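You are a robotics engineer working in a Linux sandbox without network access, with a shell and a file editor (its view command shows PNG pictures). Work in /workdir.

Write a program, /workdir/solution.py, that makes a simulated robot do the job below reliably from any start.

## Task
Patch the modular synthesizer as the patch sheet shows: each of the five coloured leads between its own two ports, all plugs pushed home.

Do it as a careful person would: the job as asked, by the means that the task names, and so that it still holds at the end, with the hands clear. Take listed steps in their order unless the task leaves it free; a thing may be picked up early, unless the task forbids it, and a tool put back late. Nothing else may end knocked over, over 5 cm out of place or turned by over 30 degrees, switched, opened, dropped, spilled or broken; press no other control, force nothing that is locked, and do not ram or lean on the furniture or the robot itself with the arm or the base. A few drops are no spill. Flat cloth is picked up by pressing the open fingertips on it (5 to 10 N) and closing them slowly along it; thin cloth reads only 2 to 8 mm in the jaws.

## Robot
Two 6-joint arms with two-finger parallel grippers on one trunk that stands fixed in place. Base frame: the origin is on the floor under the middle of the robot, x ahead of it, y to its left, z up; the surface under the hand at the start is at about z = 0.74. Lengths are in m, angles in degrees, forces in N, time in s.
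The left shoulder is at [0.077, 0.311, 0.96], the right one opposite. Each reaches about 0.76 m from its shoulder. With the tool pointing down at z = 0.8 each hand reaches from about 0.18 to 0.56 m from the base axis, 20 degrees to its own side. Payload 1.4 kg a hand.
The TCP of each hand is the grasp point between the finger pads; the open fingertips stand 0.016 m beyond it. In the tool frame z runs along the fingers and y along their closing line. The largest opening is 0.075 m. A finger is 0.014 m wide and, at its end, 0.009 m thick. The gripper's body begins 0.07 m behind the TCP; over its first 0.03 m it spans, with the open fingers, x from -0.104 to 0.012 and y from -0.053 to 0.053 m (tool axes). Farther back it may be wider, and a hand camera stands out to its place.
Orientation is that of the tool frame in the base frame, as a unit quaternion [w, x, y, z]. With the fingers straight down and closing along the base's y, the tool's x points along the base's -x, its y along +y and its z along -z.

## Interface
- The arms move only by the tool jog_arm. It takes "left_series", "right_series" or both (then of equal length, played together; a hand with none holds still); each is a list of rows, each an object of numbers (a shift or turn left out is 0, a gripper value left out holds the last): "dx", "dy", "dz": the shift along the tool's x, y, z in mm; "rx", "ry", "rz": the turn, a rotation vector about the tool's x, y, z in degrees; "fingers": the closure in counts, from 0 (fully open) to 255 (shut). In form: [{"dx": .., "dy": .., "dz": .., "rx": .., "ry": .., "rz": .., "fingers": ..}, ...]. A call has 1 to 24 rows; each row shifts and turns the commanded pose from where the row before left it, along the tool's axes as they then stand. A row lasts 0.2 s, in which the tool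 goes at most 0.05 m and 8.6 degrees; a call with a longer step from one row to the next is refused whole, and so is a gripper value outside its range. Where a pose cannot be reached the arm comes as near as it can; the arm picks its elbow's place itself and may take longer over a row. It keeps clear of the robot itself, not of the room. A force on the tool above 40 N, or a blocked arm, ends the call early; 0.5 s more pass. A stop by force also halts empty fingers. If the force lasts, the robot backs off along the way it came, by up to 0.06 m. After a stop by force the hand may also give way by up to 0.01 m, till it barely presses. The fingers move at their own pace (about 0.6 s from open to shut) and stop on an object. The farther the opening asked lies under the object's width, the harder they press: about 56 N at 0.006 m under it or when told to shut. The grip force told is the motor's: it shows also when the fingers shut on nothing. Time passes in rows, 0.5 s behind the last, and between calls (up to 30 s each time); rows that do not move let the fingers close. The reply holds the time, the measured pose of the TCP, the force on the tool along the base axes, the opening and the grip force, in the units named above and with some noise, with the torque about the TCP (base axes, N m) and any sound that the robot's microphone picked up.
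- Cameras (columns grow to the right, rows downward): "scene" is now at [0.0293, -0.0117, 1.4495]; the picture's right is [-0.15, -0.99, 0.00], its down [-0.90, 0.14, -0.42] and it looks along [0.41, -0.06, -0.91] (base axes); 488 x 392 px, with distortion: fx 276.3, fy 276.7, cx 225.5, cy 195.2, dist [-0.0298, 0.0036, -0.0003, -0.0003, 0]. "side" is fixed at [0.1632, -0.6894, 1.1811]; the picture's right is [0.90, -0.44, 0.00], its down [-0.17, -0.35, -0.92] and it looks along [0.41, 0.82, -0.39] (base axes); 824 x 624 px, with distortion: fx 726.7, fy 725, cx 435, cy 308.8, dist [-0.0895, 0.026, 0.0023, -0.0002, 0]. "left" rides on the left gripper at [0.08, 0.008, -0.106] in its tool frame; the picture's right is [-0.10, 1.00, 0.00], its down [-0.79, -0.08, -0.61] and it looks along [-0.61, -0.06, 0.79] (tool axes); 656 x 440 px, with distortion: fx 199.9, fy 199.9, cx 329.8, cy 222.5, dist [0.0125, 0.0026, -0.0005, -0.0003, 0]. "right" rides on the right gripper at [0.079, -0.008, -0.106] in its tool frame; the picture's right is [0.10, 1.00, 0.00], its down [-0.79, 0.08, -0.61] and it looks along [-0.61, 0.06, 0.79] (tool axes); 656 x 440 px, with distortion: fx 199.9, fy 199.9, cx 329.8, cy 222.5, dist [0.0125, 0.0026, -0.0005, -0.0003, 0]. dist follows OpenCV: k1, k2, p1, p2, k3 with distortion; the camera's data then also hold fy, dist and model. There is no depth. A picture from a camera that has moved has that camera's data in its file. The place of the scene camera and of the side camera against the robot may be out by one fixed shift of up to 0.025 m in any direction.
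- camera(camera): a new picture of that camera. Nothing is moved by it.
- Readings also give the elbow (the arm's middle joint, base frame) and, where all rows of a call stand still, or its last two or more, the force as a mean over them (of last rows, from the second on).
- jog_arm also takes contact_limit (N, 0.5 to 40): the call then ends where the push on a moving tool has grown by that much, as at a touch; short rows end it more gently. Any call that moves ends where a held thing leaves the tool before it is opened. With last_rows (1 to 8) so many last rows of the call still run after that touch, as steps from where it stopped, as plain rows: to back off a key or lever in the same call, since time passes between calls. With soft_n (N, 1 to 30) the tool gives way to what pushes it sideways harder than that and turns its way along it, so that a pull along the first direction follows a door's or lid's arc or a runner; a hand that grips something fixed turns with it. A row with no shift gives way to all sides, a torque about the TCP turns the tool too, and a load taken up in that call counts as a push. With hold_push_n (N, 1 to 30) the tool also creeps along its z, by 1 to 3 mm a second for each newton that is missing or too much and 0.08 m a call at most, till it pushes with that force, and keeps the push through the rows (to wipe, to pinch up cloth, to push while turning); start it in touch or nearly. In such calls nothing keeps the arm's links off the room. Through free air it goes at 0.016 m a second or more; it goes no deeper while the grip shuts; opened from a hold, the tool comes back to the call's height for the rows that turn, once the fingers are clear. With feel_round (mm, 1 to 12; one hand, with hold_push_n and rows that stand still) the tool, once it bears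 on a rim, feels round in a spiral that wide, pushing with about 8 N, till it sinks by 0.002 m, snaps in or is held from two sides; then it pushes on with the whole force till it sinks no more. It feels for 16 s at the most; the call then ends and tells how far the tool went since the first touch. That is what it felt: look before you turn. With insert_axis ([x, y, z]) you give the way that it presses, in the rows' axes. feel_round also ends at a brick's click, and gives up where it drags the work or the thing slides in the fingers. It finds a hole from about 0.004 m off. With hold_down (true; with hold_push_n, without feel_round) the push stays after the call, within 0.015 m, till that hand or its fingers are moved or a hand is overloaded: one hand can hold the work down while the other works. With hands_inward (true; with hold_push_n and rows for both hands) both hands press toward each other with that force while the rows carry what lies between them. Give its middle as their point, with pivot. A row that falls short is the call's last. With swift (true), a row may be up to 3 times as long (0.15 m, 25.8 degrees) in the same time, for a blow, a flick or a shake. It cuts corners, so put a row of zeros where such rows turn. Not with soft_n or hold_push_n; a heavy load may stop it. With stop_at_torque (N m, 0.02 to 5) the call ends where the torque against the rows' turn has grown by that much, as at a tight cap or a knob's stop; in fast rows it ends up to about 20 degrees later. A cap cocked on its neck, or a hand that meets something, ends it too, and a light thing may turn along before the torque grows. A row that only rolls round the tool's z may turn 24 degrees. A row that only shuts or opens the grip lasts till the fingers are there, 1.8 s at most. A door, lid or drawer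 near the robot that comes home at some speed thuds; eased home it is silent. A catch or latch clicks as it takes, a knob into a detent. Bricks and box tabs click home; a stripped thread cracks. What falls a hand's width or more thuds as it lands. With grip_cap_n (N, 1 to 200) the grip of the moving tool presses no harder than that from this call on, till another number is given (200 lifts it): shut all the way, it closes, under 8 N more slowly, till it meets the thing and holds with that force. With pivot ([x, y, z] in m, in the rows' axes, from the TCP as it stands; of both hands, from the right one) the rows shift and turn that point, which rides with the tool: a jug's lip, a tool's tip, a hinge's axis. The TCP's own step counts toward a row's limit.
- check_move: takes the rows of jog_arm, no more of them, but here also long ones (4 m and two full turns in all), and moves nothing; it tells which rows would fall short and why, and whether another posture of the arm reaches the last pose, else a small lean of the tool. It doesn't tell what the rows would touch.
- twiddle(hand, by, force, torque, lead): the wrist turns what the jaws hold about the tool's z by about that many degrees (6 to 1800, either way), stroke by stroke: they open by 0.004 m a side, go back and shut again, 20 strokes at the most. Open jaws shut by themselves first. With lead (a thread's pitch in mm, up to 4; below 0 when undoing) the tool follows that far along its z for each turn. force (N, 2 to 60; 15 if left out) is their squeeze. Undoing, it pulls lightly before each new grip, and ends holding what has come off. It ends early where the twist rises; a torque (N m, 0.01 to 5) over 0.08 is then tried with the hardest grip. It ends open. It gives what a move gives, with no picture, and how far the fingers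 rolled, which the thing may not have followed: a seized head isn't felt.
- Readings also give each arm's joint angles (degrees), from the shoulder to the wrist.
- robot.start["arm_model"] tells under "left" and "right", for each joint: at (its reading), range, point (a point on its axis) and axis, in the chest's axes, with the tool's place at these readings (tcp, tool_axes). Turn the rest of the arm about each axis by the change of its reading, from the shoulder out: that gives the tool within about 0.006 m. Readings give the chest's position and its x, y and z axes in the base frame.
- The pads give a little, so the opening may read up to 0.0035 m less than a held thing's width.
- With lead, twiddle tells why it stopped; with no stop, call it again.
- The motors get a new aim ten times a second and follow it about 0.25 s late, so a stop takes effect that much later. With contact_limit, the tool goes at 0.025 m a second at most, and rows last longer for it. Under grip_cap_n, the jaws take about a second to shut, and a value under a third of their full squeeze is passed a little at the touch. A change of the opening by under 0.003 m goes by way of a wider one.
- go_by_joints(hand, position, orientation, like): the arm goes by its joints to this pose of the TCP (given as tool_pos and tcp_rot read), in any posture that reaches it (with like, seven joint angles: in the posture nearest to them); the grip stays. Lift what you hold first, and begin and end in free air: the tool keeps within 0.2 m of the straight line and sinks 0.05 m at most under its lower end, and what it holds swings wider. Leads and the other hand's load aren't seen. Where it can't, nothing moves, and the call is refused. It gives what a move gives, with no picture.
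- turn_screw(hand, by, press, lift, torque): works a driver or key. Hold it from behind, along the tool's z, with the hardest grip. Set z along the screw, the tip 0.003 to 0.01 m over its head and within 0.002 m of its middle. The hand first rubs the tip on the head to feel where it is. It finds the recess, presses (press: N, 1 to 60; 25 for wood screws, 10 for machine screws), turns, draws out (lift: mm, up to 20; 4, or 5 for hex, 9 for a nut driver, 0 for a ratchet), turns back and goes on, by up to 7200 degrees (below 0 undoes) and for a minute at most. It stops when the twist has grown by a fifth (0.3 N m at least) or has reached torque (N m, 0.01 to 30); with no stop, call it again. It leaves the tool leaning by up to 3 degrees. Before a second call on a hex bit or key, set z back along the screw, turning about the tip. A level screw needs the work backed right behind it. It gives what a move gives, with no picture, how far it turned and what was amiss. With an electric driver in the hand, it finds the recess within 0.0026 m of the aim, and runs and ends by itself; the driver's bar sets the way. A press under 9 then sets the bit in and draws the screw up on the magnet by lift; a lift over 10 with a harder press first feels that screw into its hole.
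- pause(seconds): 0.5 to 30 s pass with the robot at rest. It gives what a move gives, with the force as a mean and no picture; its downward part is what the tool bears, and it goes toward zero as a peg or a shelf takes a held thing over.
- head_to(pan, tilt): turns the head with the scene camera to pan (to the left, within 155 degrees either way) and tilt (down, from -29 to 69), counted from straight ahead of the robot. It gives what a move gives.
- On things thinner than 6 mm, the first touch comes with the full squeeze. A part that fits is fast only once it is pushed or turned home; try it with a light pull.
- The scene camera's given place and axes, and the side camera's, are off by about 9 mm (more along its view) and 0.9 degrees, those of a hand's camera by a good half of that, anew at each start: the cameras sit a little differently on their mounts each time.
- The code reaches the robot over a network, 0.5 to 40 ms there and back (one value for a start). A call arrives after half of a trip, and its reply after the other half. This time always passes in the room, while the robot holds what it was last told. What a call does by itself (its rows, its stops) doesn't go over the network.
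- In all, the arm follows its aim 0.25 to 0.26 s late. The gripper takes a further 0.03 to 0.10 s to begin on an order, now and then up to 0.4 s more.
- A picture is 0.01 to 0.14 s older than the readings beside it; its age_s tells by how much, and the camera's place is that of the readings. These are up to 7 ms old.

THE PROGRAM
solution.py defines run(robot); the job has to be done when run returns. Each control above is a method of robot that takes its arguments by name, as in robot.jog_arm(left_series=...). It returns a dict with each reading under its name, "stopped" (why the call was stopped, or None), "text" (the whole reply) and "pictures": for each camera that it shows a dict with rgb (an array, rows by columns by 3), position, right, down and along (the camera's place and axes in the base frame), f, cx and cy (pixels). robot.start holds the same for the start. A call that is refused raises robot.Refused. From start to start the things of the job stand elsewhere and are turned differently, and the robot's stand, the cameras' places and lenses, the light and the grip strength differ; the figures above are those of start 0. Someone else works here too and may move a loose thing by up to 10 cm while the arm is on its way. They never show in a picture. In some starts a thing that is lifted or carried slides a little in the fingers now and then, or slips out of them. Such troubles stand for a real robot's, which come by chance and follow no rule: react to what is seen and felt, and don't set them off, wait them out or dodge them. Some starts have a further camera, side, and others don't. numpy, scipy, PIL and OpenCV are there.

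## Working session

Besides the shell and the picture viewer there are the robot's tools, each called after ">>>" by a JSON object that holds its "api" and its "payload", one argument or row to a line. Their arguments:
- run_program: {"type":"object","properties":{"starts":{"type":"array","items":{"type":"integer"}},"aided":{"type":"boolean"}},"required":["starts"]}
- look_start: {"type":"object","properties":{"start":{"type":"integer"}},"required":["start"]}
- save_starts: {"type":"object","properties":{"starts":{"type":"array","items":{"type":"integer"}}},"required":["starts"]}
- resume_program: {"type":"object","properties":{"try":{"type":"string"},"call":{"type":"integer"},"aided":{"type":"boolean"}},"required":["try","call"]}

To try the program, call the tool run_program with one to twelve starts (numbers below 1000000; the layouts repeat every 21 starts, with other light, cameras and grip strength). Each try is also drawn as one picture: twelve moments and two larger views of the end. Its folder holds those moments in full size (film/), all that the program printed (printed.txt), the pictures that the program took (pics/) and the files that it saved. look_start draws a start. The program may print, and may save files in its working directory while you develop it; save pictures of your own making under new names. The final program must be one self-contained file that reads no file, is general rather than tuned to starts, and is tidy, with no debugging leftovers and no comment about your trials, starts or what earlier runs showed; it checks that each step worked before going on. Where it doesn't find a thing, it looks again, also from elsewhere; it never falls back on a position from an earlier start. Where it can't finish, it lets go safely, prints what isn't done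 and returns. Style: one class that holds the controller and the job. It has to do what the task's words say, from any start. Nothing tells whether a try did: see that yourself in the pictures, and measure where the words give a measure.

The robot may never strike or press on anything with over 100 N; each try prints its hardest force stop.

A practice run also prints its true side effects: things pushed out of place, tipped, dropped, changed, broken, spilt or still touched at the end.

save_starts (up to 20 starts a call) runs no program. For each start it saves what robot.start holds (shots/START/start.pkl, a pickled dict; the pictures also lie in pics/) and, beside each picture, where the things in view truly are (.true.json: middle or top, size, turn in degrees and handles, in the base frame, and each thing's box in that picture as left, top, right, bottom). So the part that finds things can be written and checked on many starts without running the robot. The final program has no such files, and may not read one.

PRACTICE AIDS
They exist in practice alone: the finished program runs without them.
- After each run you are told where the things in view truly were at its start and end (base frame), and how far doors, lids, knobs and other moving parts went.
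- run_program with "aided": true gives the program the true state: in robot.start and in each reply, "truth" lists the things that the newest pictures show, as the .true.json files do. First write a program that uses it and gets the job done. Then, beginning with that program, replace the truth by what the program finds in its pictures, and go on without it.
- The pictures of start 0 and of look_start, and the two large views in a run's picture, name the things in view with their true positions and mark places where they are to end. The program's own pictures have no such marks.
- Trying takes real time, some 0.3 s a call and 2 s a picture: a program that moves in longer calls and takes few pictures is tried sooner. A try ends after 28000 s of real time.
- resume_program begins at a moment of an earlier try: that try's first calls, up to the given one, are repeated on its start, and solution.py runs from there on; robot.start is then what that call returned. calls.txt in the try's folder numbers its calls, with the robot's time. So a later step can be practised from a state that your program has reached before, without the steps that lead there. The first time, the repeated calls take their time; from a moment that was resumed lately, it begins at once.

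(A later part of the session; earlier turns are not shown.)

```bash
cd /workdir; ls; wc -l src/*.py; cat mk.sh; cat src/a_head.py
```

```text
__pycache__
e1.py
e10.py
e11.py
e12.py
e13.py
e14.py
e15.py
e16.py
e17.py
e18.py
e19.py
e2.py
e20.py
e21.py
e3.py
e4.py
e5.py
e6.py
e7.py
e8.py
e9.py
lg.sh
log.txt
lw.sh
mk.sh
pics
runs
shots
solution.py
src
src_034
src_035
src_037
src_039
src_040
src_041
src_042
src_043
start0
tools
v
  356 src/a_head.py
  120 src/b_panel.py
  176 src/c_motion.py
   80 src/d_calib.py
   57 src/e_look.py
  123 src/f_plug.py
  288 src/g_fetch.py
  158 src/h_insert.py
  141 src/i_job.py
    4 src/z_run.py
 1503 total
cd /workdir; cat src/[a-y]_*.py tools/devhead.py $1 > solution.py; python -m py_compile solution.py
"""Patches the modular synthesizer with two arms.

A lead is picked up by one plug and lifted, so that the other hand can take the dangling plug upright.
The first hand then lets go and takes its own plug anew in the same way. Each hand brings its plug over
its port by sight, feels the pin into the hole and presses until the plug snaps home.
"""
from itertools import combinations, compress, islice, product
from types import SimpleNamespace

import cv2
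import numpy as np
from scipy.optimize import least_squares
from scipy.spatial.transform import Rotation

X, Y, Z = np.eye(3)
HANDS = ("left", "right")
OTHER = {"left": "right", "right": "left"}
SIDE = {"left": 1, "right": -1}

TABLE_Z = 0.74
PANEL_Z = 0.7895
SYNTH_HALF = (0.076, 0.183)
# Lower than this z, a hand's camera keeps ahead of this x so as to clear the robot's own base.
TRUNK_X, TRUNK_Z = 0.21, 0.905

# The panel's ports from left to right, back row first, and the patch sheet's list.
PORT_NAMES = (
    "SEQUENCER PITCH", "OSCILLATOR PITCH", "WOBBLE SINE", "FILTER CUTOFF",
    "FILTER HIGH", "ENVELOPE GATE", "AMPLIFIER LEVEL",
    "SEQUENCER GATE", "OSCILLATOR RAMP", "WOBBLE SQUARE", "FILTER IN",
    "FILTER LOW", "ENVELOPE OUT", "AMPLIFIER IN")
PORTS = {name: np.array([(-0.008, -0.052)[i // 7], 0.048 * (3 - i % 7), 0.0])
         for i, name in enumerate(PORT_NAMES)}
PATCH = {
    "red": ("SEQUENCER PITCH", "OSCILLATOR PITCH"),
    "green": ("WOBBLE SINE", "FILTER CUTOFF"),
    "yellow": ("OSCILLATOR RAMP", "FILTER IN"),
    "white": ("ENVELOPE OUT", "AMPLIFIER LEVEL"),
    "blue": ("FILTER LOW", "AMPLIFIER IN"),
}
# The leads whose plugs, once in, bar the way to a lead's ports in the back row.
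IN_THE_WAY = {"red": ("yellow",), "green": ("blue", "yellow"), "white": ("blue",)}
MODULES = tuple(dict.fromkeys(name.split()[0] for name in PORT_NAMES))
# The panel's lines between modules (y), its words' heights and widths (mm), and its knobs.
DIVIDERS = (0.168, 0.12, 0.072, 0.024, -0.072, -0.12, -0.168)
WORD_SIZES = {
    "PITCH": (7.4, 30), "SINE": (7.4, 23.3), "CUTOFF": (7.4, 38.7), "HIGH": (7.4, 24.8), "GATE": (7.4, 27),
    "LEVEL": (7.4, 32.3), "RAMP": (7.4, 30), "SQUARE": (6.2, 34.5), "IN": (7.4, 9.5), "LOW": (7.4, 23),
    "OUT": (7.4, 21.3), "SEQUENCER": (5, 41), "OSCILLATOR": (5, 41.5), "WOBBLE": (6.8, 41.5),
    "FILTER": (7.4, 35), "ENVELOPE": (5.6, 41.5), "AMPLIFIER": (5.6, 41.5)}
KNOBS = [np.array([0.050, 0.048 * (3 - i), 0.0]) for i in range(7)]
# Patches of the panel that fix a camera's place: x, y, half their length and width, and their own error.
MARKS = np.array(
    [(x, y, 0.0105, 0.0105, 0.0001) for x, y, _ in PORTS.values()]
    + [(x + 0.0165, y, 0.0055, WORD_SIZES[name.split()[1]][1] / 2000 + 0.002, 0.0004)
       for name, (x, y, _) in PORTS.items()]
    + [(-0.071, y, 0.006, 0.01, 0.0002) for y in DIVIDERS] + [(0.026, y, 0.01, 0.01, 0.0003) for y in DIVIDERS[1:-1]])
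# A lead's hue, how far it may be off, and its least strength of colour.
DYES = {"red": (32, 22, 0.35), "yellow": (84, 22, 0.5), "green": (157, 36, 0.3), "blue": (248, 32, 0.3)}

# A plug's own z runs from its middle toward its pin. Its outline, in mm: place along z, distance
# from the axis, how far the edge faces along z, weight, and whether it has the lead's colour.
PIN_TIP, RIM, PLUG_RADIUS = 0.0255, 0.0125, 0.0055
OUTLINE = np.array([(z, side * r, facing, weight, dyed) for side in (-1, 1) for z, r, facing, weight, dyed in (
    *[(z, 5.5, 0, 1, 1) for z in (-12, -7, -2, 3, 7, 10.5)], (-16, 4.25, -0.64, 2, 1),
    (-20, 3, 0, 1, 1), (-23.5, 3, 0, 1, 1), (-30, 2.1, 0, 0.7, 1), (12.5, 3.7, 1, 2.5, 1),
    *[(z, 1.75, 0, 0.6, 0) for z in (15.5, 19, 22.5)], (25.4, 0.1, 1, 0.4, 0))])
# Places beside a plug, in the same form, where neither an edge nor its colour belongs.
BARE = np.array([(z, side * r, 0) for side in (-1, 1) for z, r in (
    (-33, 6), (-27, 6), (-9, 9), (0, 9), (9, 9), (17, 5.5), (21, 5.5), (25, 5.5))])
OUTLINE_SHARES = OUTLINE[:, 3] / OUTLINE[:, 3].sum()
# A finger's corners (x, z) in the tool's axes.
FINGER = ((0.008, 0.017), (-0.008, 0.017), (-0.07, -0.04), (0.01, -0.04))
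# Points round the half-shut fingers, the gripper's body and the camera, tight and with some room to spare.
HULL = np.array([(x, side * (y + spare), z) for side in (-1, 1) for spare in (0, 0.007, 0.014) for x, y, z in (
    (0.008, 0.029, 0), (-0.025, 0.025, 0), (0.008, 0.036, -0.02), (-0.045, 0.028, -0.02), (0.008, 0.043, -0.04),
    (-0.03, 0.04, -0.04), (-0.07, 0.03, -0.04), (0.012, 0.053, -0.07), (-0.045, 0.053, -0.07), (0.085, 0.015, -0.085))])
FINGERTIPS = np.array([[0.0065, -0.0393, 0.016], [0.0065, 0.0393, 0.016]])

# What is estimated from the pictures: the synthesizer's x, y and turn, and for each arm its
# joints' fixed errors, their play, and the error of its camera's mount.
SYNTH = slice(0, 3)
OFFSET = {"left": slice(3, 9), "right": slice(21, 27)}
PLAY = {"left": slice(9, 15), "right": slice(27, 33)}
MOUNT = {"left": slice(15, 21), "right": slice(33, 39)}
SYNTH_SPREAD = np.array([0.02, 0.02, 0.04])
PLAY_SPREAD = np.radians([0.2, 0.2, 0.2, 0.3, 0.3, 0.3])
ARM_SPREAD = np.r_[np.radians([1.5, 1.5, 1.5, 3, 3, 3]), PLAY_SPREAD, [0.006] * 3, [0.007] * 3]

# How far each joint trails its aim, and how stiff it is in N m for each radian.
FRICTION_LAG = np.radians([0.2, 0.4, 0.4, 0.4, 0.25, 0.3])
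JOINT_STIFFNESS = np.array([80, 80, 80, 20, 10, 10])
# How far each joint sags beyond its motor, in radians for each metre of the hand's lever about it.
SAG = np.array([0, 0.022, 0.01, 0.04, 0.18, 0])

# Closures of the fingers, and the openings that show a plug or a cable to be held.
OPEN, WIDE, AJAR, LOOSE, SHUT = 0, 40, 150, 187, 255
PLUG_WIDTHS, CABLE_WIDTHS = (0.0075, 0.0125), (0.0006, 0.005)
# Where a plug's middle belongs in the tool's axes.
GRIP = (0.0035, 0, 0.013)
# How far behind a plug's middle its cable is taken where the plug itself can't be got at.
BY_CABLE = 0.044

# How hard a plug is pushed at the first, second and third try.
PUSHES = (20, 23, 26)
# Heights above its home at which a plug is looked for in its port.
RISES = np.array([0, 0.005, 0.01])
# How much deeper a pin reads, for each newton, than it truly is.
FLEX = 0.00038
# A pin that is let down reads this much short of where it was aimed.
LANDS_SHORT = 0.002

# How far the tool leans while it holds a plug upright, and the left hand's bearing at the panel.
SLANT, PANEL_YAW = 60, -32
# The pitch at which a lying plug that points at the hand is taken ready for plugging in.
LEAN_BACK = -27

# Stances (x, y, z, yaw, pitch) of the left hand; the right hand's are their mirror images.
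PARK = (0.32, 0.30, 0.98, -10, 15)
OVERVIEWS = ((0.33, 0.15, 0.97, 0, 0), (0.48, 0.25, 0.94, 0, 14),
             (0.38, 0.28, 0.96, 0, 0), (0.28, 0.12, 0.92, -20, -10))
LIFT_LYING = (0.40, 0.0, 1.19, -35, 75)
LIFT_UPRIGHT = ((0.35, 0.04, 0.90, -52, 50), (0.34, 0.07, 1.0, -55, 28), (0.34, 0.07, 1.08, -55, 16))
LIFT_REVERSED = (0.35, 0.06, 1.15, -55, 34)
HAND_DOWN = ((0.42, 0.06, 1.17, -10, 60), (0.46, 0.12, 1.14, 20, 43), (0.46, 0.11, 1.05, 35, 24))
STAND_BACK = ((0.44, 0.19, 1.06, 15, 25), (0.34, 0.19, 0.97, -30, 40))
SPREAD_TAKER = ((0.37, 0.085, 0.83, -70, 57), (0.38, 0.125, 0.865, -70, 58), (0.38, 0.115, 0.89, -55, 60))
SPREAD_HOLDER = ((0.39, 0.05, 1.04, -55, 25), (0.39, 0.09, 0.98, -58, 42), (0.38, 0.115, 0.89, -55, 60))
PUT_DOWN = ((0.34, -0.13, 1.12, -60, 45), (0.34, -0.11, 1.06, -60, 35),
            (0.34, 0.05, 0.97, -60, 20), (0.34, 0.15, 0.79, -60, 10))
INSPECT = (0.39, 0.085, 0.89, -42, 60)
# Views of a dangling plug: how far before and above it the tool stands, its yaw and its pitch.
GLANCES = ((0.07, 0.05, -80, 55), (0.08, 0.085, -35, 40), (0.08, 0.085, -85, 40), (0.07, 0.06, -42, 52))
CATCH_YAWS = (-52, -66, -40, -85, -98)
HEAD_VIEWS = ((0, 58), (-12, 52), (12, 52), (0, 66))
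CHECKS = ((0.36, 0.10, 0.93, -10, 45), (0.38, 0.12, 0.89, -25, 60),
          (0.40, 0.20, 0.93, -50, 50), (0.42, 0.11, 0.96, 0, 30))
SURVEY = ((0.40, 0.17, 0.98, -10, 10), (0.36, 0.16, 0.90, -45, 55), (0.44, 0.15, 0.88, 5, 30))

# The grain and half the size of the drawing that pictures of the panel are matched against.
TEXEL = 0.00025
TEXTURE_HALF = (0.095, 0.19)


def turn(axis, degrees):
    return Rotation.from_rotvec(np.radians(degrees) * axis).as_matrix()


def frame(position, axes=np.eye(3)):
    pose = np.eye(4)
    pose[:3, :3], pose[:3, 3] = axes, position
    return pose


def carry(pose, points):
    return np.asarray(points) @ pose[:3, :3].T + pose[:3, 3]


def nudge(pose, twist):
    """Shifts a pose and turns it about its own origin; the twist is in base axes."""
    return frame(pose[:3, 3] + twist[:3],
                 Rotation.from_rotvec(twist[3:]).as_matrix() @ pose[:3, :3])


def twist_between(start, end):
    return np.r_[end[:3, 3] - start[:3, 3],
                 Rotation.from_matrix(end[:3, :3] @ start[:3, :3].T).as_rotvec()]


def in_full(stance):
    return np.r_[stance, 0.0][:6]


def shifted(stance, shift):
    return in_full(stance) + np.r_[shift, 0, 0, 0]


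def tool_pose(stance):
    """A stance is x, y, z, yaw, pitch and maybe roll: fingers down, then leaning by pitch toward the bearing yaw."""
    yaw, pitch, roll = in_full(stance)[3:]
    return frame(stance[:3], turn(Z, yaw) @ turn(X, roll) @ turn(Y, 180 - pitch))


def stance_of(pose):
    ahead = unit(np.cross(pose[:3, 1], Z))
    pitch = np.arctan2(pose[:3, 2] @ ahead, -pose[:3, 0] @ ahead)
    return np.r_[pose[:3, 3], bearing(ahead), np.degrees([pitch, np.arcsin(pose[2, 1])])]


def sided(hand, stances):
    """Stances are written for the left hand and mirrored for the right."""
    return np.array(stances, float) * [1, SIDE[hand], 1, SIDE[hand], 1]


def astride(spot, yaw, pitch):
    """The stance over a spot on the table in which the leaning fingers' ends come down on either side of it."""
    return [*spot - 0.0115 * np.tan(np.radians(pitch)) * heading(yaw), yaw, pitch]


def heading(degrees):
    return turn(Z, degrees) @ X


def bearing(vector):
    return np.degrees(np.arctan2(vector[1], vector[0]))


def unit(vector):
    return vector / np.sqrt(np.einsum("...i,...i", vector, vector))[..., None]


def blur(image, sigma):
    return cv2.GaussianBlur(image, (0, 0), sigma)


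def make_view(picture):
    """A picture without distortion, with its lens and its camera's pose."""
    lens = np.array([[picture["f"], 0, picture["cx"]],
                     [0, picture.get("fy", picture["f"]), picture["cy"]], [0, 0, 1]])
    rgb = np.asarray(picture["rgb"], np.float32) / 255
    maps = cv2.initUndistortRectifyMap(lens, np.array(picture.get("dist", [0.0] * 5), float),
                                       None, lens, rgb.shape[1::-1], cv2.CV_32FC1)
    rgb = cv2.remap(rgb, *maps, cv2.INTER_CUBIC, borderMode=cv2.BORDER_REPLICATE).clip(0, 1)
    axes = np.array([picture["right"], picture["down"], picture["along"]]).T
    return SimpleNamespace(rgb=rgb, grey=rgb.mean(axis=2), clear=np.ones(rgb.shape[:2], np.float32), lens=lens,
                           pose=frame(picture["position"], Rotation.from_matrix(axes).as_matrix()))


def project(view, points, pose=None):
    pose = view.pose if pose is None else pose
    matrix = view.lens @ pose[:3, :3].T
    local = matrix @ np.reshape(points, (-1, 3)).T - (matrix @ pose[:3, 3])[:, None]
    return (local[:2] / np.maximum(local[2], 1e-3)).T.reshape(*np.shape(points)[:-1], 2)


def sample(image, pixels):
    """Reads an image between its pixels; what lies outside it reads as zero."""
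    flat = pixels.reshape(-1, 2).astype(np.float32)
    padded = np.resize(flat, (-(-len(flat) // 512), 512, 2))
    values = cv2.remap(image, padded, None, cv2.INTER_LINEAR)
    return values.reshape(-1, *image.shape[2:])[:len(flat)].reshape(pixels.shape[:-1] + image.shape[2:])


def grid(xs, ys, z):
    return np.stack(np.broadcast_arrays(xs[:, None], ys[None, :], z), axis=-1)


def peak(scores):
    """The place (column, row) and height of a score map's best value."""
    row, column = np.unravel_index(scores.argmax(), scores.shape)
    place = np.array([column, row], float)
    for k, line, at in ((0, scores[row], column), (1, scores[:, column], row)):
        if 0 < at < len(line) - 1:
            a, b, c = line[at - 1:at + 2]
            place[k] += 0.5 * (a - c) / min(a - 2 * b + c, -1e-9)
    return place, scores[row, column]


def plug_pose(middle, axis, up=Z):
    """A plug's pose; its x lies as near to the direction up as it can."""
    across = unit(np.cross(axis, up))
    return frame(middle, np.column_stack([np.cross(across, axis), across, axis]))


def held_as(pose):
    """A plug in a hand: its pose and its pin's tip in the tool's axes, the pitch that sets it upright,
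    and whether it can be plugged in like that."""
    slant = np.degrees(np.arctan2(pose[0, 2], pose[2, 2]))
    fits = 50 < slant < 73 and 0.001 < pose[:3, 3] @ pose[:3, 2] < 0.02
    return SimpleNamespace(pose=pose, tip=carry(pose, PIN_TIP * Z), slant=slant, fits=fits,
                           by_cable=pose[:3, 3] @ pose[:3, 2] > 0.03)


def tint(view, colour, lying=False):
    """For each pixel, from 0 to 1, how well it fits a lead's colour; only a lying plug is well lit."""
    light = view.rgb / view.table
    red, green, blue = np.log(light + 0.1).transpose(2, 0, 1)
    a, b = 0.87 * (red - green), (red + green) / 2 - blue
    strength, shade = np.hypot(a, b), light.mean(axis=2)
    if colour == "white":
        most, darkest = (0.3, 1.0) if lying else (0.5, 0.25)
        fit = ((most - strength) / 0.15).clip(0, 1) * ((shade - darkest) / 0.35).clip(0, 1)
    else:
        hue, width, least = DYES[colour]
        off = (np.degrees(np.arctan2(b, a)) - hue + 180) % 360 - 180
        fit = (2.2 * (1 - abs(off) / width)).clip(0, 1) * ((strength - least) / 0.2).clip(0, 1)
    return fit if lying else np.maximum(fit, (2.5 * (0.4 - shade)).clip(0, 0.6))


def differs(light, least):
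    """Where a picture's light, as a logarithm against the table's, shows something else than table or shadow."""
    shade = light.mean(axis=2)
    return (np.linalg.norm(light - shade[..., None], axis=2) > least) | (shade > 1.3 * least) | (shade < -5 * least)


def bulky_parts(view):
    """Where a view shows things that are thicker than a lead."""
    other = differs(np.log(view.rgb / view.table + 0.1) - 0.25, 0.22).astype(np.uint8)
    return np.float32(cv2.morphologyEx(other, cv2.MORPH_OPEN, np.ones((13, 13))))


def edge_colours(view):
    """The picture in a form in which a step of shade or of colour counts alike in light and shadow."""
    light = np.log(view.rgb / view.table + 0.4).astype(np.float32)
    shade = light.mean(axis=2, keepdims=True)
    return 2 * light - shade


def outline(view, middles, axes, shape=OUTLINE):
    """Where the outlines of such plugs show, and the outward direction there."""
    middles, axes = middles[..., None, :], axes[..., None, :]
    sight = unit(view.pose[:3, 3] - middles)
    across = unit(np.cross(axes, sight))
    along, out, facing = shape[:, :1] / 1000, shape[:, 1:2] / 1000, shape[:, 2:3]
    bulge = (along == RIM) * np.sqrt(np.maximum(PLUG_RADIUS ** 2 - out ** 2, 0))
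    deep = -np.sign((sight * axes).sum(-1, keepdims=True)) * np.cross(across, axes)
    points = middles + along * axes + out * across + bulge * deep
    pixels = project(view, points)
    tangent = project(view, points + 0.001 * (np.sqrt(1 - facing ** 2) * axes - facing * np.sign(out) * across))
    normals = unit(tangent - pixels + 1e-9)[..., ::-1] * (1, -1)
    outward = project(view, points + 0.001 * (np.sign(out) * (facing < 1) * across + facing * axes)) - pixels
    return pixels, normals * np.sign((normals * outward).sum(-1, keepdims=True))


def draw_word(texture, word, middle, size, shade):
    ink = cv2.putText(np.zeros((100, 600), np.uint8), word, (10, 70), cv2.FONT_HERSHEY_SIMPLEX, 2, 255, 9)
    left, top, width, height = cv2.boundingRect(ink)
    row, column = np.round((np.array(middle) - np.divide(size, 2) + TEXTURE_HALF) / TEXEL).astype(int)
    rows, columns = np.round(np.divide(size, TEXEL)).astype(int)
    ink = cv2.resize(ink[top:top + height, left:left + width], (columns, rows), interpolation=cv2.INTER_AREA)
    patch = texture[row:row + rows, column:column + columns]
    patch += (shade - patch) * ink[::-1, ::-1] / 255


def draw_panel():
    """The panel in grey, from above: rows run along its x, columns along its y."""
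    xs, ys = (np.arange(-half, half, TEXEL) + TEXEL / 2 for half in TEXTURE_HALF)
    x, y = xs[:, None], ys[None, :]
    texture = np.full((len(xs), len(ys)), 0.7, np.float32)
    for line in DIVIDERS:
        texture[:, abs(ys - line) < 0.0005] = 0.25
        texture[np.hypot(abs(x) - 0.069, abs(y - line) - 0.006) < 0.0018] = 0.42
    texture[abs(xs - 0.026) < 0.0058] = 0.2
    for word, (left, right) in zip(MODULES, zip(DIVIDERS, DIVIDERS[1:])):
        draw_word(texture, word, (0.0262, (left + right) / 2), np.divide(WORD_SIZES[word], 1000), 0.7)
    for name, (px, py, _) in PORTS.items():
        word = name.split()[1]
        draw_word(texture, word, (px + 0.0165, py), np.divide(WORD_SIZES[word], 1000), 0.15)
        for radius, shade in ((0.0087, 0.15), (0.0068, 0.75), (0.0021, 0.1)):
            texture[np.hypot(x - px, y - py) < radius] = shade
    for px, py, _ in KNOBS:
        texture[np.hypot(x - px - 0.002, y - py) < 0.008] = 0.15
    texture[:, abs(ys) > 0.168] = 0.28
    texture[xs < -0.074] = 0.13
    texture[xs > 0.074] = 0.5
    return blur(texture, 1.0)
```

```bash
cd /workdir; cat src/h_insert.py src/i_job.py src/z_run.py
```

```text
    # Plugging in

    def pin_tip(self, hand):
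        return carry(self.pose(hand), self.arms[hand].held.tip)

    def upright(self, hand, point, yaw):
        """The stance in which the held plug stands upright with its tip at this point."""
        held = self.arms[hand].held
        return in_full([*point - carry(tool_pose([0, 0, 0, yaw, held.slant]), held.tip), yaw, held.slant])

    def bear(self, hand, points, yaw, forces):
        """Leads the pin's tip through these points, bending the soft arm so that it exerts these forces."""
        arm = self.arms[hand]
        last, path = arm.joints, []
        for point, force in zip(*np.broadcast_arrays(np.atleast_2d(points), forces)):
            arm.stance = self.upright(hand, point, yaw)
            joints = self.motor_angles(hand, tool_pose(arm.stance))
            pose, slopes = self.forward(hand, joints)
            torques = slopes.T @ np.r_[force, np.cross(pose[:3, :3] @ arm.held.tip, force)]
            lead = 0.9 * FRICTION_LAG * np.tanh((joints - last) / 0.001)
            path.append(self.forward(hand, joints + lead + torques / JOINT_STIFFNESS)[0])
            last = joints
        return self.play({hand: path})

    def press(self, hand, yaw, *forces):
        """Bears down on the pin where it is with these forces in turn; tells whether the arm kept the last."""
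        return self.bear(hand, self.pin_tip(hand), yaw, np.outer(forces, -Z))

    def set_down(self, hand, point, yaw):
        """Lifts the pin over to a point of the panel and lets it down lightly; tells where it landed."""
        self.bear(hand, [self.pin_tip(hand) + 0.003 * Z, point + 0.007 * Z, point + 0.005 * Z], yaw, np.zeros(3))
        self.settle(hand, 0.0008)
        self.bear(hand, point + np.outer([0.003, 0.001, 0.001, 0.001], Z), yaw, np.outer([0, 0, 1.5, 2.5], -Z))
        return self.pin_tip(hand)

    def sinks_in(self, hand, yaw):
        """Whether a pin that rests on the panel goes in under a light push."""
        for forces in ((8,), (10, 12)):
            kept = self.press(hand, yaw, *forces)
            depth = PANEL_Z - self.pin_tip(hand)[2] - kept * forces[-1] * FLEX
            if not 0.0004 < depth < 0.0032:
                break
        return depth >= 0.0032

    def find_hole(self, hand, hole, yaw):
        """Tries the pin wherever the hole is then likeliest to be, until it can be pushed in."""
        steps = np.arange(-0.009, 0.0091, 0.0005)
        spots, drift = grid(steps, steps, 0.0), -LANDS_SHORT * heading(yaw)
        odds = (1 + ((spots / (0.003, 0.0018, 1)) ** 2).sum(axis=2)) ** -2
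        spots = carry(frame(hole + drift, turn(Z, yaw)), spots)
        for _ in range(12):
            aim = spots.reshape(-1, 3)[blur(odds, 2.5).argmax()]
            landed = self.set_down(hand, aim - drift, yaw)
            if self.sinks_in(hand, yaw):
                return True
            drift += (0.5, 0.5, 0) * (landed - aim)
            odds *= 1 - 0.9 * np.exp(-(np.linalg.norm((spots - landed)[..., :2], axis=2) / 0.0018) ** 4)
        self.press(hand, yaw, 0)
        return False

    def push_home(self, hand, yaw, most):
        """Presses harder and harder, then eases off; tells whether the plug was heard to snap in."""
        if not self.snapped:
            self.press(hand, yaw, *np.linspace(11, most, 5))
        self.press(hand, yaw, 4)
        self.press(hand, yaw, 0)
        return self.snapped

    def pull_out(self, hand, port):
        """Draws a held plug straight up out of its port."""
        yaw = PANEL_YAW * SIDE[hand]
        for force in (3, 7, 11, 14, 17, 20, 23):
            self.press(hand, yaw, -force)
            if self.pin_tip(hand)[2] > PANEL_Z:
                self.standing.pop(port, None)
                self.home.discard(port)
                return self.move(pace=0.5, **{hand: self.upright(hand, self.hole(port) + 0.07 * Z, yaw)})
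        self.press(hand, yaw, 0)
        self.release(hand)
        raise Setback(f"the plug in {port} is stuck")

    def grasp_standing(self, hand, colour, port):
        """Shuts fingers that stand about a plug in its port."""
        yaw, middle = PANEL_YAW * SIDE[hand], np.r_[self.hole(port)[:2], self.standing[port]]
        self.move(pace=0.5, **{hand: self.around(middle, yaw, self.slant_for(hand, colour))})
        if self.settle(hand, 0.001) > 0.008:
            raise Setback(f"the {hand} hand did not get to the {colour} plug in {port}")
        if not self.grasp(hand, plug_pose(middle, -Z, heading(yaw))):
            del self.standing[port]
            self.home.discard(port)
            raise Setback(f"the {colour} plug does not stand in {port}")

    def take_standing(self, hand, colour, port):
        """Goes to a plug that stands in its port and takes hold of it."""
        yaw, middle = PANEL_YAW * SIDE[hand], np.r_[self.hole(port)[:2], self.standing[port]]
        near = self.around(middle - 0.035 * heading(yaw), yaw, self.slant_for(hand, colour))
        self.make_way(OTHER[hand], port)
        self.move(fingers=AJAR, **{hand: shifted(near, (-0.03, 0, 0.07))})
        self.watch_synth(hand)
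        self.move(pace=0.6, **{hand: shifted(near, 0.005 * Z)})
        self.grasp_standing(hand, colour, port)

    def beside(self, hand, port):
        """Where a hand keeps its end of the lead while the other hand works at a port."""
        return self.upright(hand, self.hole(port) + (-0.02, 0.2 * SIDE[hand], 0.07), -50 * SIDE[hand])

    def make_way(self, hand, port):
        self.move(pace=0.6, **{hand: self.beside(hand, port) if self.arms[hand].held else sided(hand, PARK)})

    def plug_in(self, hand, colour, port):
        """Brings a held plug over its port, looking on the way down, and feels it into the hole."""
        yaw, other = PANEL_YAW * SIDE[hand], OTHER[hand]
        for back, height in ((0.035, 0.06), (0, 0.03), (0, 0.03), (0, 0.03)):
            hole = self.hole(port)
            stance = self.upright(hand, hole - back * heading(yaw) + height * Z, yaw)
            route = {hand: shifted(stance, max(PANEL_Z + 0.04 - self.camera_place(hand, stance)[2], 0) * Z)}
            if self.arms[other].held:
                route[other] = self.beside(other, port)
            self.move(pace=0.6, **route)
            self.measure_held(hand, colour, [self.watch_synth(hand)], 0.01)
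            if not self.arms[hand].held.fits or np.linalg.norm(self.hole(port) - hole) > 0.01:
                raise Setback(f"the {colour} plug or the panel has shifted")
            self.snapped = False
            if not back and self.find_hole(hand, self.hole(port), yaw):
                return self.seat(hand, colour, port)
        self.arms[hand].held.fits = False
        raise Setback(f"the {colour} plug did not find {port}")

    def seat(self, hand, colour, port):
        """Pushes a plug home; one that sticks is let right itself in its port and is taken anew."""
        for attempt, most in enumerate(PUSHES):
            self.standing[port] = self.pin_tip(hand)[2] + PIN_TIP
            if attempt:
                self.release(hand, LOOSE)
                self.grasp_standing(hand, colour, port)
            if self.push_home(hand, PANEL_YAW * SIDE[hand], most):
                self.standing[port] = PANEL_Z + RIM
                self.home.add(port)
                self.release(hand)
                return self.draw_back(hand)
            miss = self.pin_tip(hand) - self.hole(port)
            if miss[2] > -0.0035 or np.linalg.norm(miss[:2]) > 0.01:
                del self.standing[port]
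                self.arms[hand].held.fits = port not in self.came_out
                self.came_out ^= {port}
                raise Setback(f"the {colour} plug came out of {port}")
        self.pull_out(hand, port)
        self.arms[hand].held.fits = False
        raise Setback(f"the {colour} plug did not go home in {port}")

    def draw_back(self, hand):
        """Takes the open fingers away from a standing plug, tipping them down so that its cable slides off."""
        arm = self.arms[hand]
        yaw, pitch = arm.stance[3:5]
        self.move(pace=0.6, **{hand: [[*arm.stance[:3] - back * heading(yaw) + up * Z, yaw, pitch - tip]
                                      for back, up, tip in ((0.05, 0.012, 17), (0.12, 0.045, 30))]})
        self.go_by_joints(hand, arm.command)

    # The job

    def advance(self, colour):
        """Does the next thing that a lead needs, as things stand."""
        ports, holders = dict(zip(HANDS, PATCH[colour])), self.holders()
        plugged = [hand for hand in HANDS if ports[hand] in self.standing]
        loose = [hand for hand in plugged if ports[hand] not in self.home]
        poor = [hand for hand in holders if not self.arms[hand].held.fits]
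        if loose:
            if loose[0] not in holders:
                self.take_standing(loose[0], colour, ports[loose[0]])
            self.snapped = False
            self.seat(loose[0], colour, ports[loose[0]])
        elif plugged and (poor or not holders):
            self.withdraw(colour)
        elif not holders:
            self.pick_up(colour)
        elif len(holders) + len(plugged) == 1:
            self.take_hanging(OTHER[holders[0]], colour)
        elif poor:
            self.let_dangle(min(poor, key=lambda hand: self.arms[hand].held.slant))
        else:
            if not plugged:
                self.inspect(colour)
            if all(self.arms[hand].held.fits for hand in holders):
                self.plug_in(holders[0], colour, ports[holders[0]])

    def withdraw(self, colour):
        """Pulls out the next of a lead's plugs."""
        hand, port = next((hand, port) for hand, port in zip(HANDS, PATCH[colour]) if port in self.standing)
        if not self.arms[hand].held:
            self.take_standing(hand, colour, port)
        self.pull_out(hand, port)

    def stand_clear(self, colour):
        """After a setback, takes the hands off the table and the panel."""
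        for (hand, arm), port in zip(self.arms.items(), PATCH[colour]):
            arm.stance = stance_of(self.pose(hand))
            if not arm.held:
                self.release(hand)
                if arm.stance[4] > 45:
                    self.draw_back(hand)
            elif port in self.standing:
                continue
            self.move(pace=0.5, **{hand: [*arm.stance[:2], max(arm.stance[2], 0.89), *arm.stance[3:]]})
            self.go_by_joints(hand, arm.command)

    def let_go(self, colour):
        """Frees both hands of a lead; one that is not plugged in is laid on the table."""
        if len(self.holders()) > 1 and self.is_out(colour):
            self.let_dangle(min(HANDS, key=lambda hand: self.arms[hand].held.slant))
        for hand in self.holders():
            if self.is_out(colour):
                self.hang_up(hand)
                self.put_down(hand)
            else:
                self.release(hand)
                self.draw_back(hand)

    def attempt(self, step, *details):
        """Runs a step and tells whether it worked."""
        try:
            step(*details)
            return True
        except (Setback, self.robot.Refused, np.linalg.LinAlgError, cv2.error) as setback:
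            print(f"Setback: {setback}.")
            return False

    def is_patched(self, colour):
        return self.home.issuperset(PATCH[colour])

    def is_out(self, colour):
        return self.standing.keys().isdisjoint(PATCH[colour])

    def persist(self, step, colour, done):
        """Repeats a step on a lead till it is done, or gives up after many tries or a few bumps; tells which."""
        self.tried, self.kinked, self.bumps = [], False, 0
        for _ in range(25):
            if done(colour) or self.bumps > 3:
                break
            if not self.attempt(step, colour):
                self.attempt(self.stand_clear, colour)
        if not self.attempt(self.let_go, colour):
            for hand in self.holders():
                self.attempt(self.release, hand)
        return done(colour)

    def patch(self, colour):
        if all(self.persist(self.withdraw, other, self.is_out) for other in IN_THE_WAY.get(colour, ())):
            self.persist(self.advance, colour, self.is_patched)

    def sight_plug(self, view, colour, port):
        """How well a view shows a plug in this port, for each of the heights at which it may stand.

        A white plug's foot hardly shows against the panel, so it takes more to make it count as standing high.
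        """
        scores = []
        for rise in RISES:
            middle = self.hole(port) + (RIM + rise) * Z
            guess = plug_pose(middle, -Z, unit(middle - view.pose[:3, 3]))
            spread = [0.0003, 0.0005 + rise / 10, 0.001, 0.02 + 4 * rise, 0.02]
            _, (share,) = self.fit_plug([view], colour, guess, spread)
            scores.append(share - (rise > 0) * (0.12 if colour == "white" else 0.05))
        return scores

    def check_plugs(self):
        """Looks along the panel, from more places if in doubt, and strikes off plugs that are missing or stand high."""
        plugs, scores = [(colour, port) for colour in PATCH for port in PATCH[colour]], []
        for stance in CHECKS:
            self.move(fingers=OPEN, **{hand: sided(hand, stance) for hand in HANDS})
            scores += [[self.sight_plug(view, *plug) for plug in plugs] for view in map(self.look, HANDS) if view.marks]
            if len(scores) > 2:
                present, rises = np.max(scores, axis=(0, 2)) > 0.27, RISES[np.mean(scores, axis=0).argmax(axis=1)]
                if present.all() and not rises.any():
                    return
        if len(scores) < 4:
            raise Setback("the panel shows too poorly for the plugs to be checked by sight")
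        for (_, port), there, rise in zip(plugs, present, rises):
            if not there:
                self.home.discard(port)
                self.standing.pop(port, None)
            elif rise:
                self.home.discard(port)
                self.standing[port] = PANEL_Z + RIM + rise

    def park(self):
        self.move(fingers=OPEN, **{hand: sided(hand, PARK) for hand in HANDS})

    def work(self):
        if any(self.attempt(self.prepare) for _ in range(3)):
            for _ in range(2):
                for colour in PATCH:
                    if not self.is_patched(colour):
                        self.patch(colour)
                self.attempt(self.check_plugs)
                if all(map(self.is_patched, PATCH)):
                    break
        self.attempt(self.park)
        undone = [colour for colour in PATCH if not self.is_patched(colour)]
        print(f"Not patched: {', '.join(undone)}." if undone else "All five leads are patched.")


def run(robot):
    Patcher(robot).work()
```

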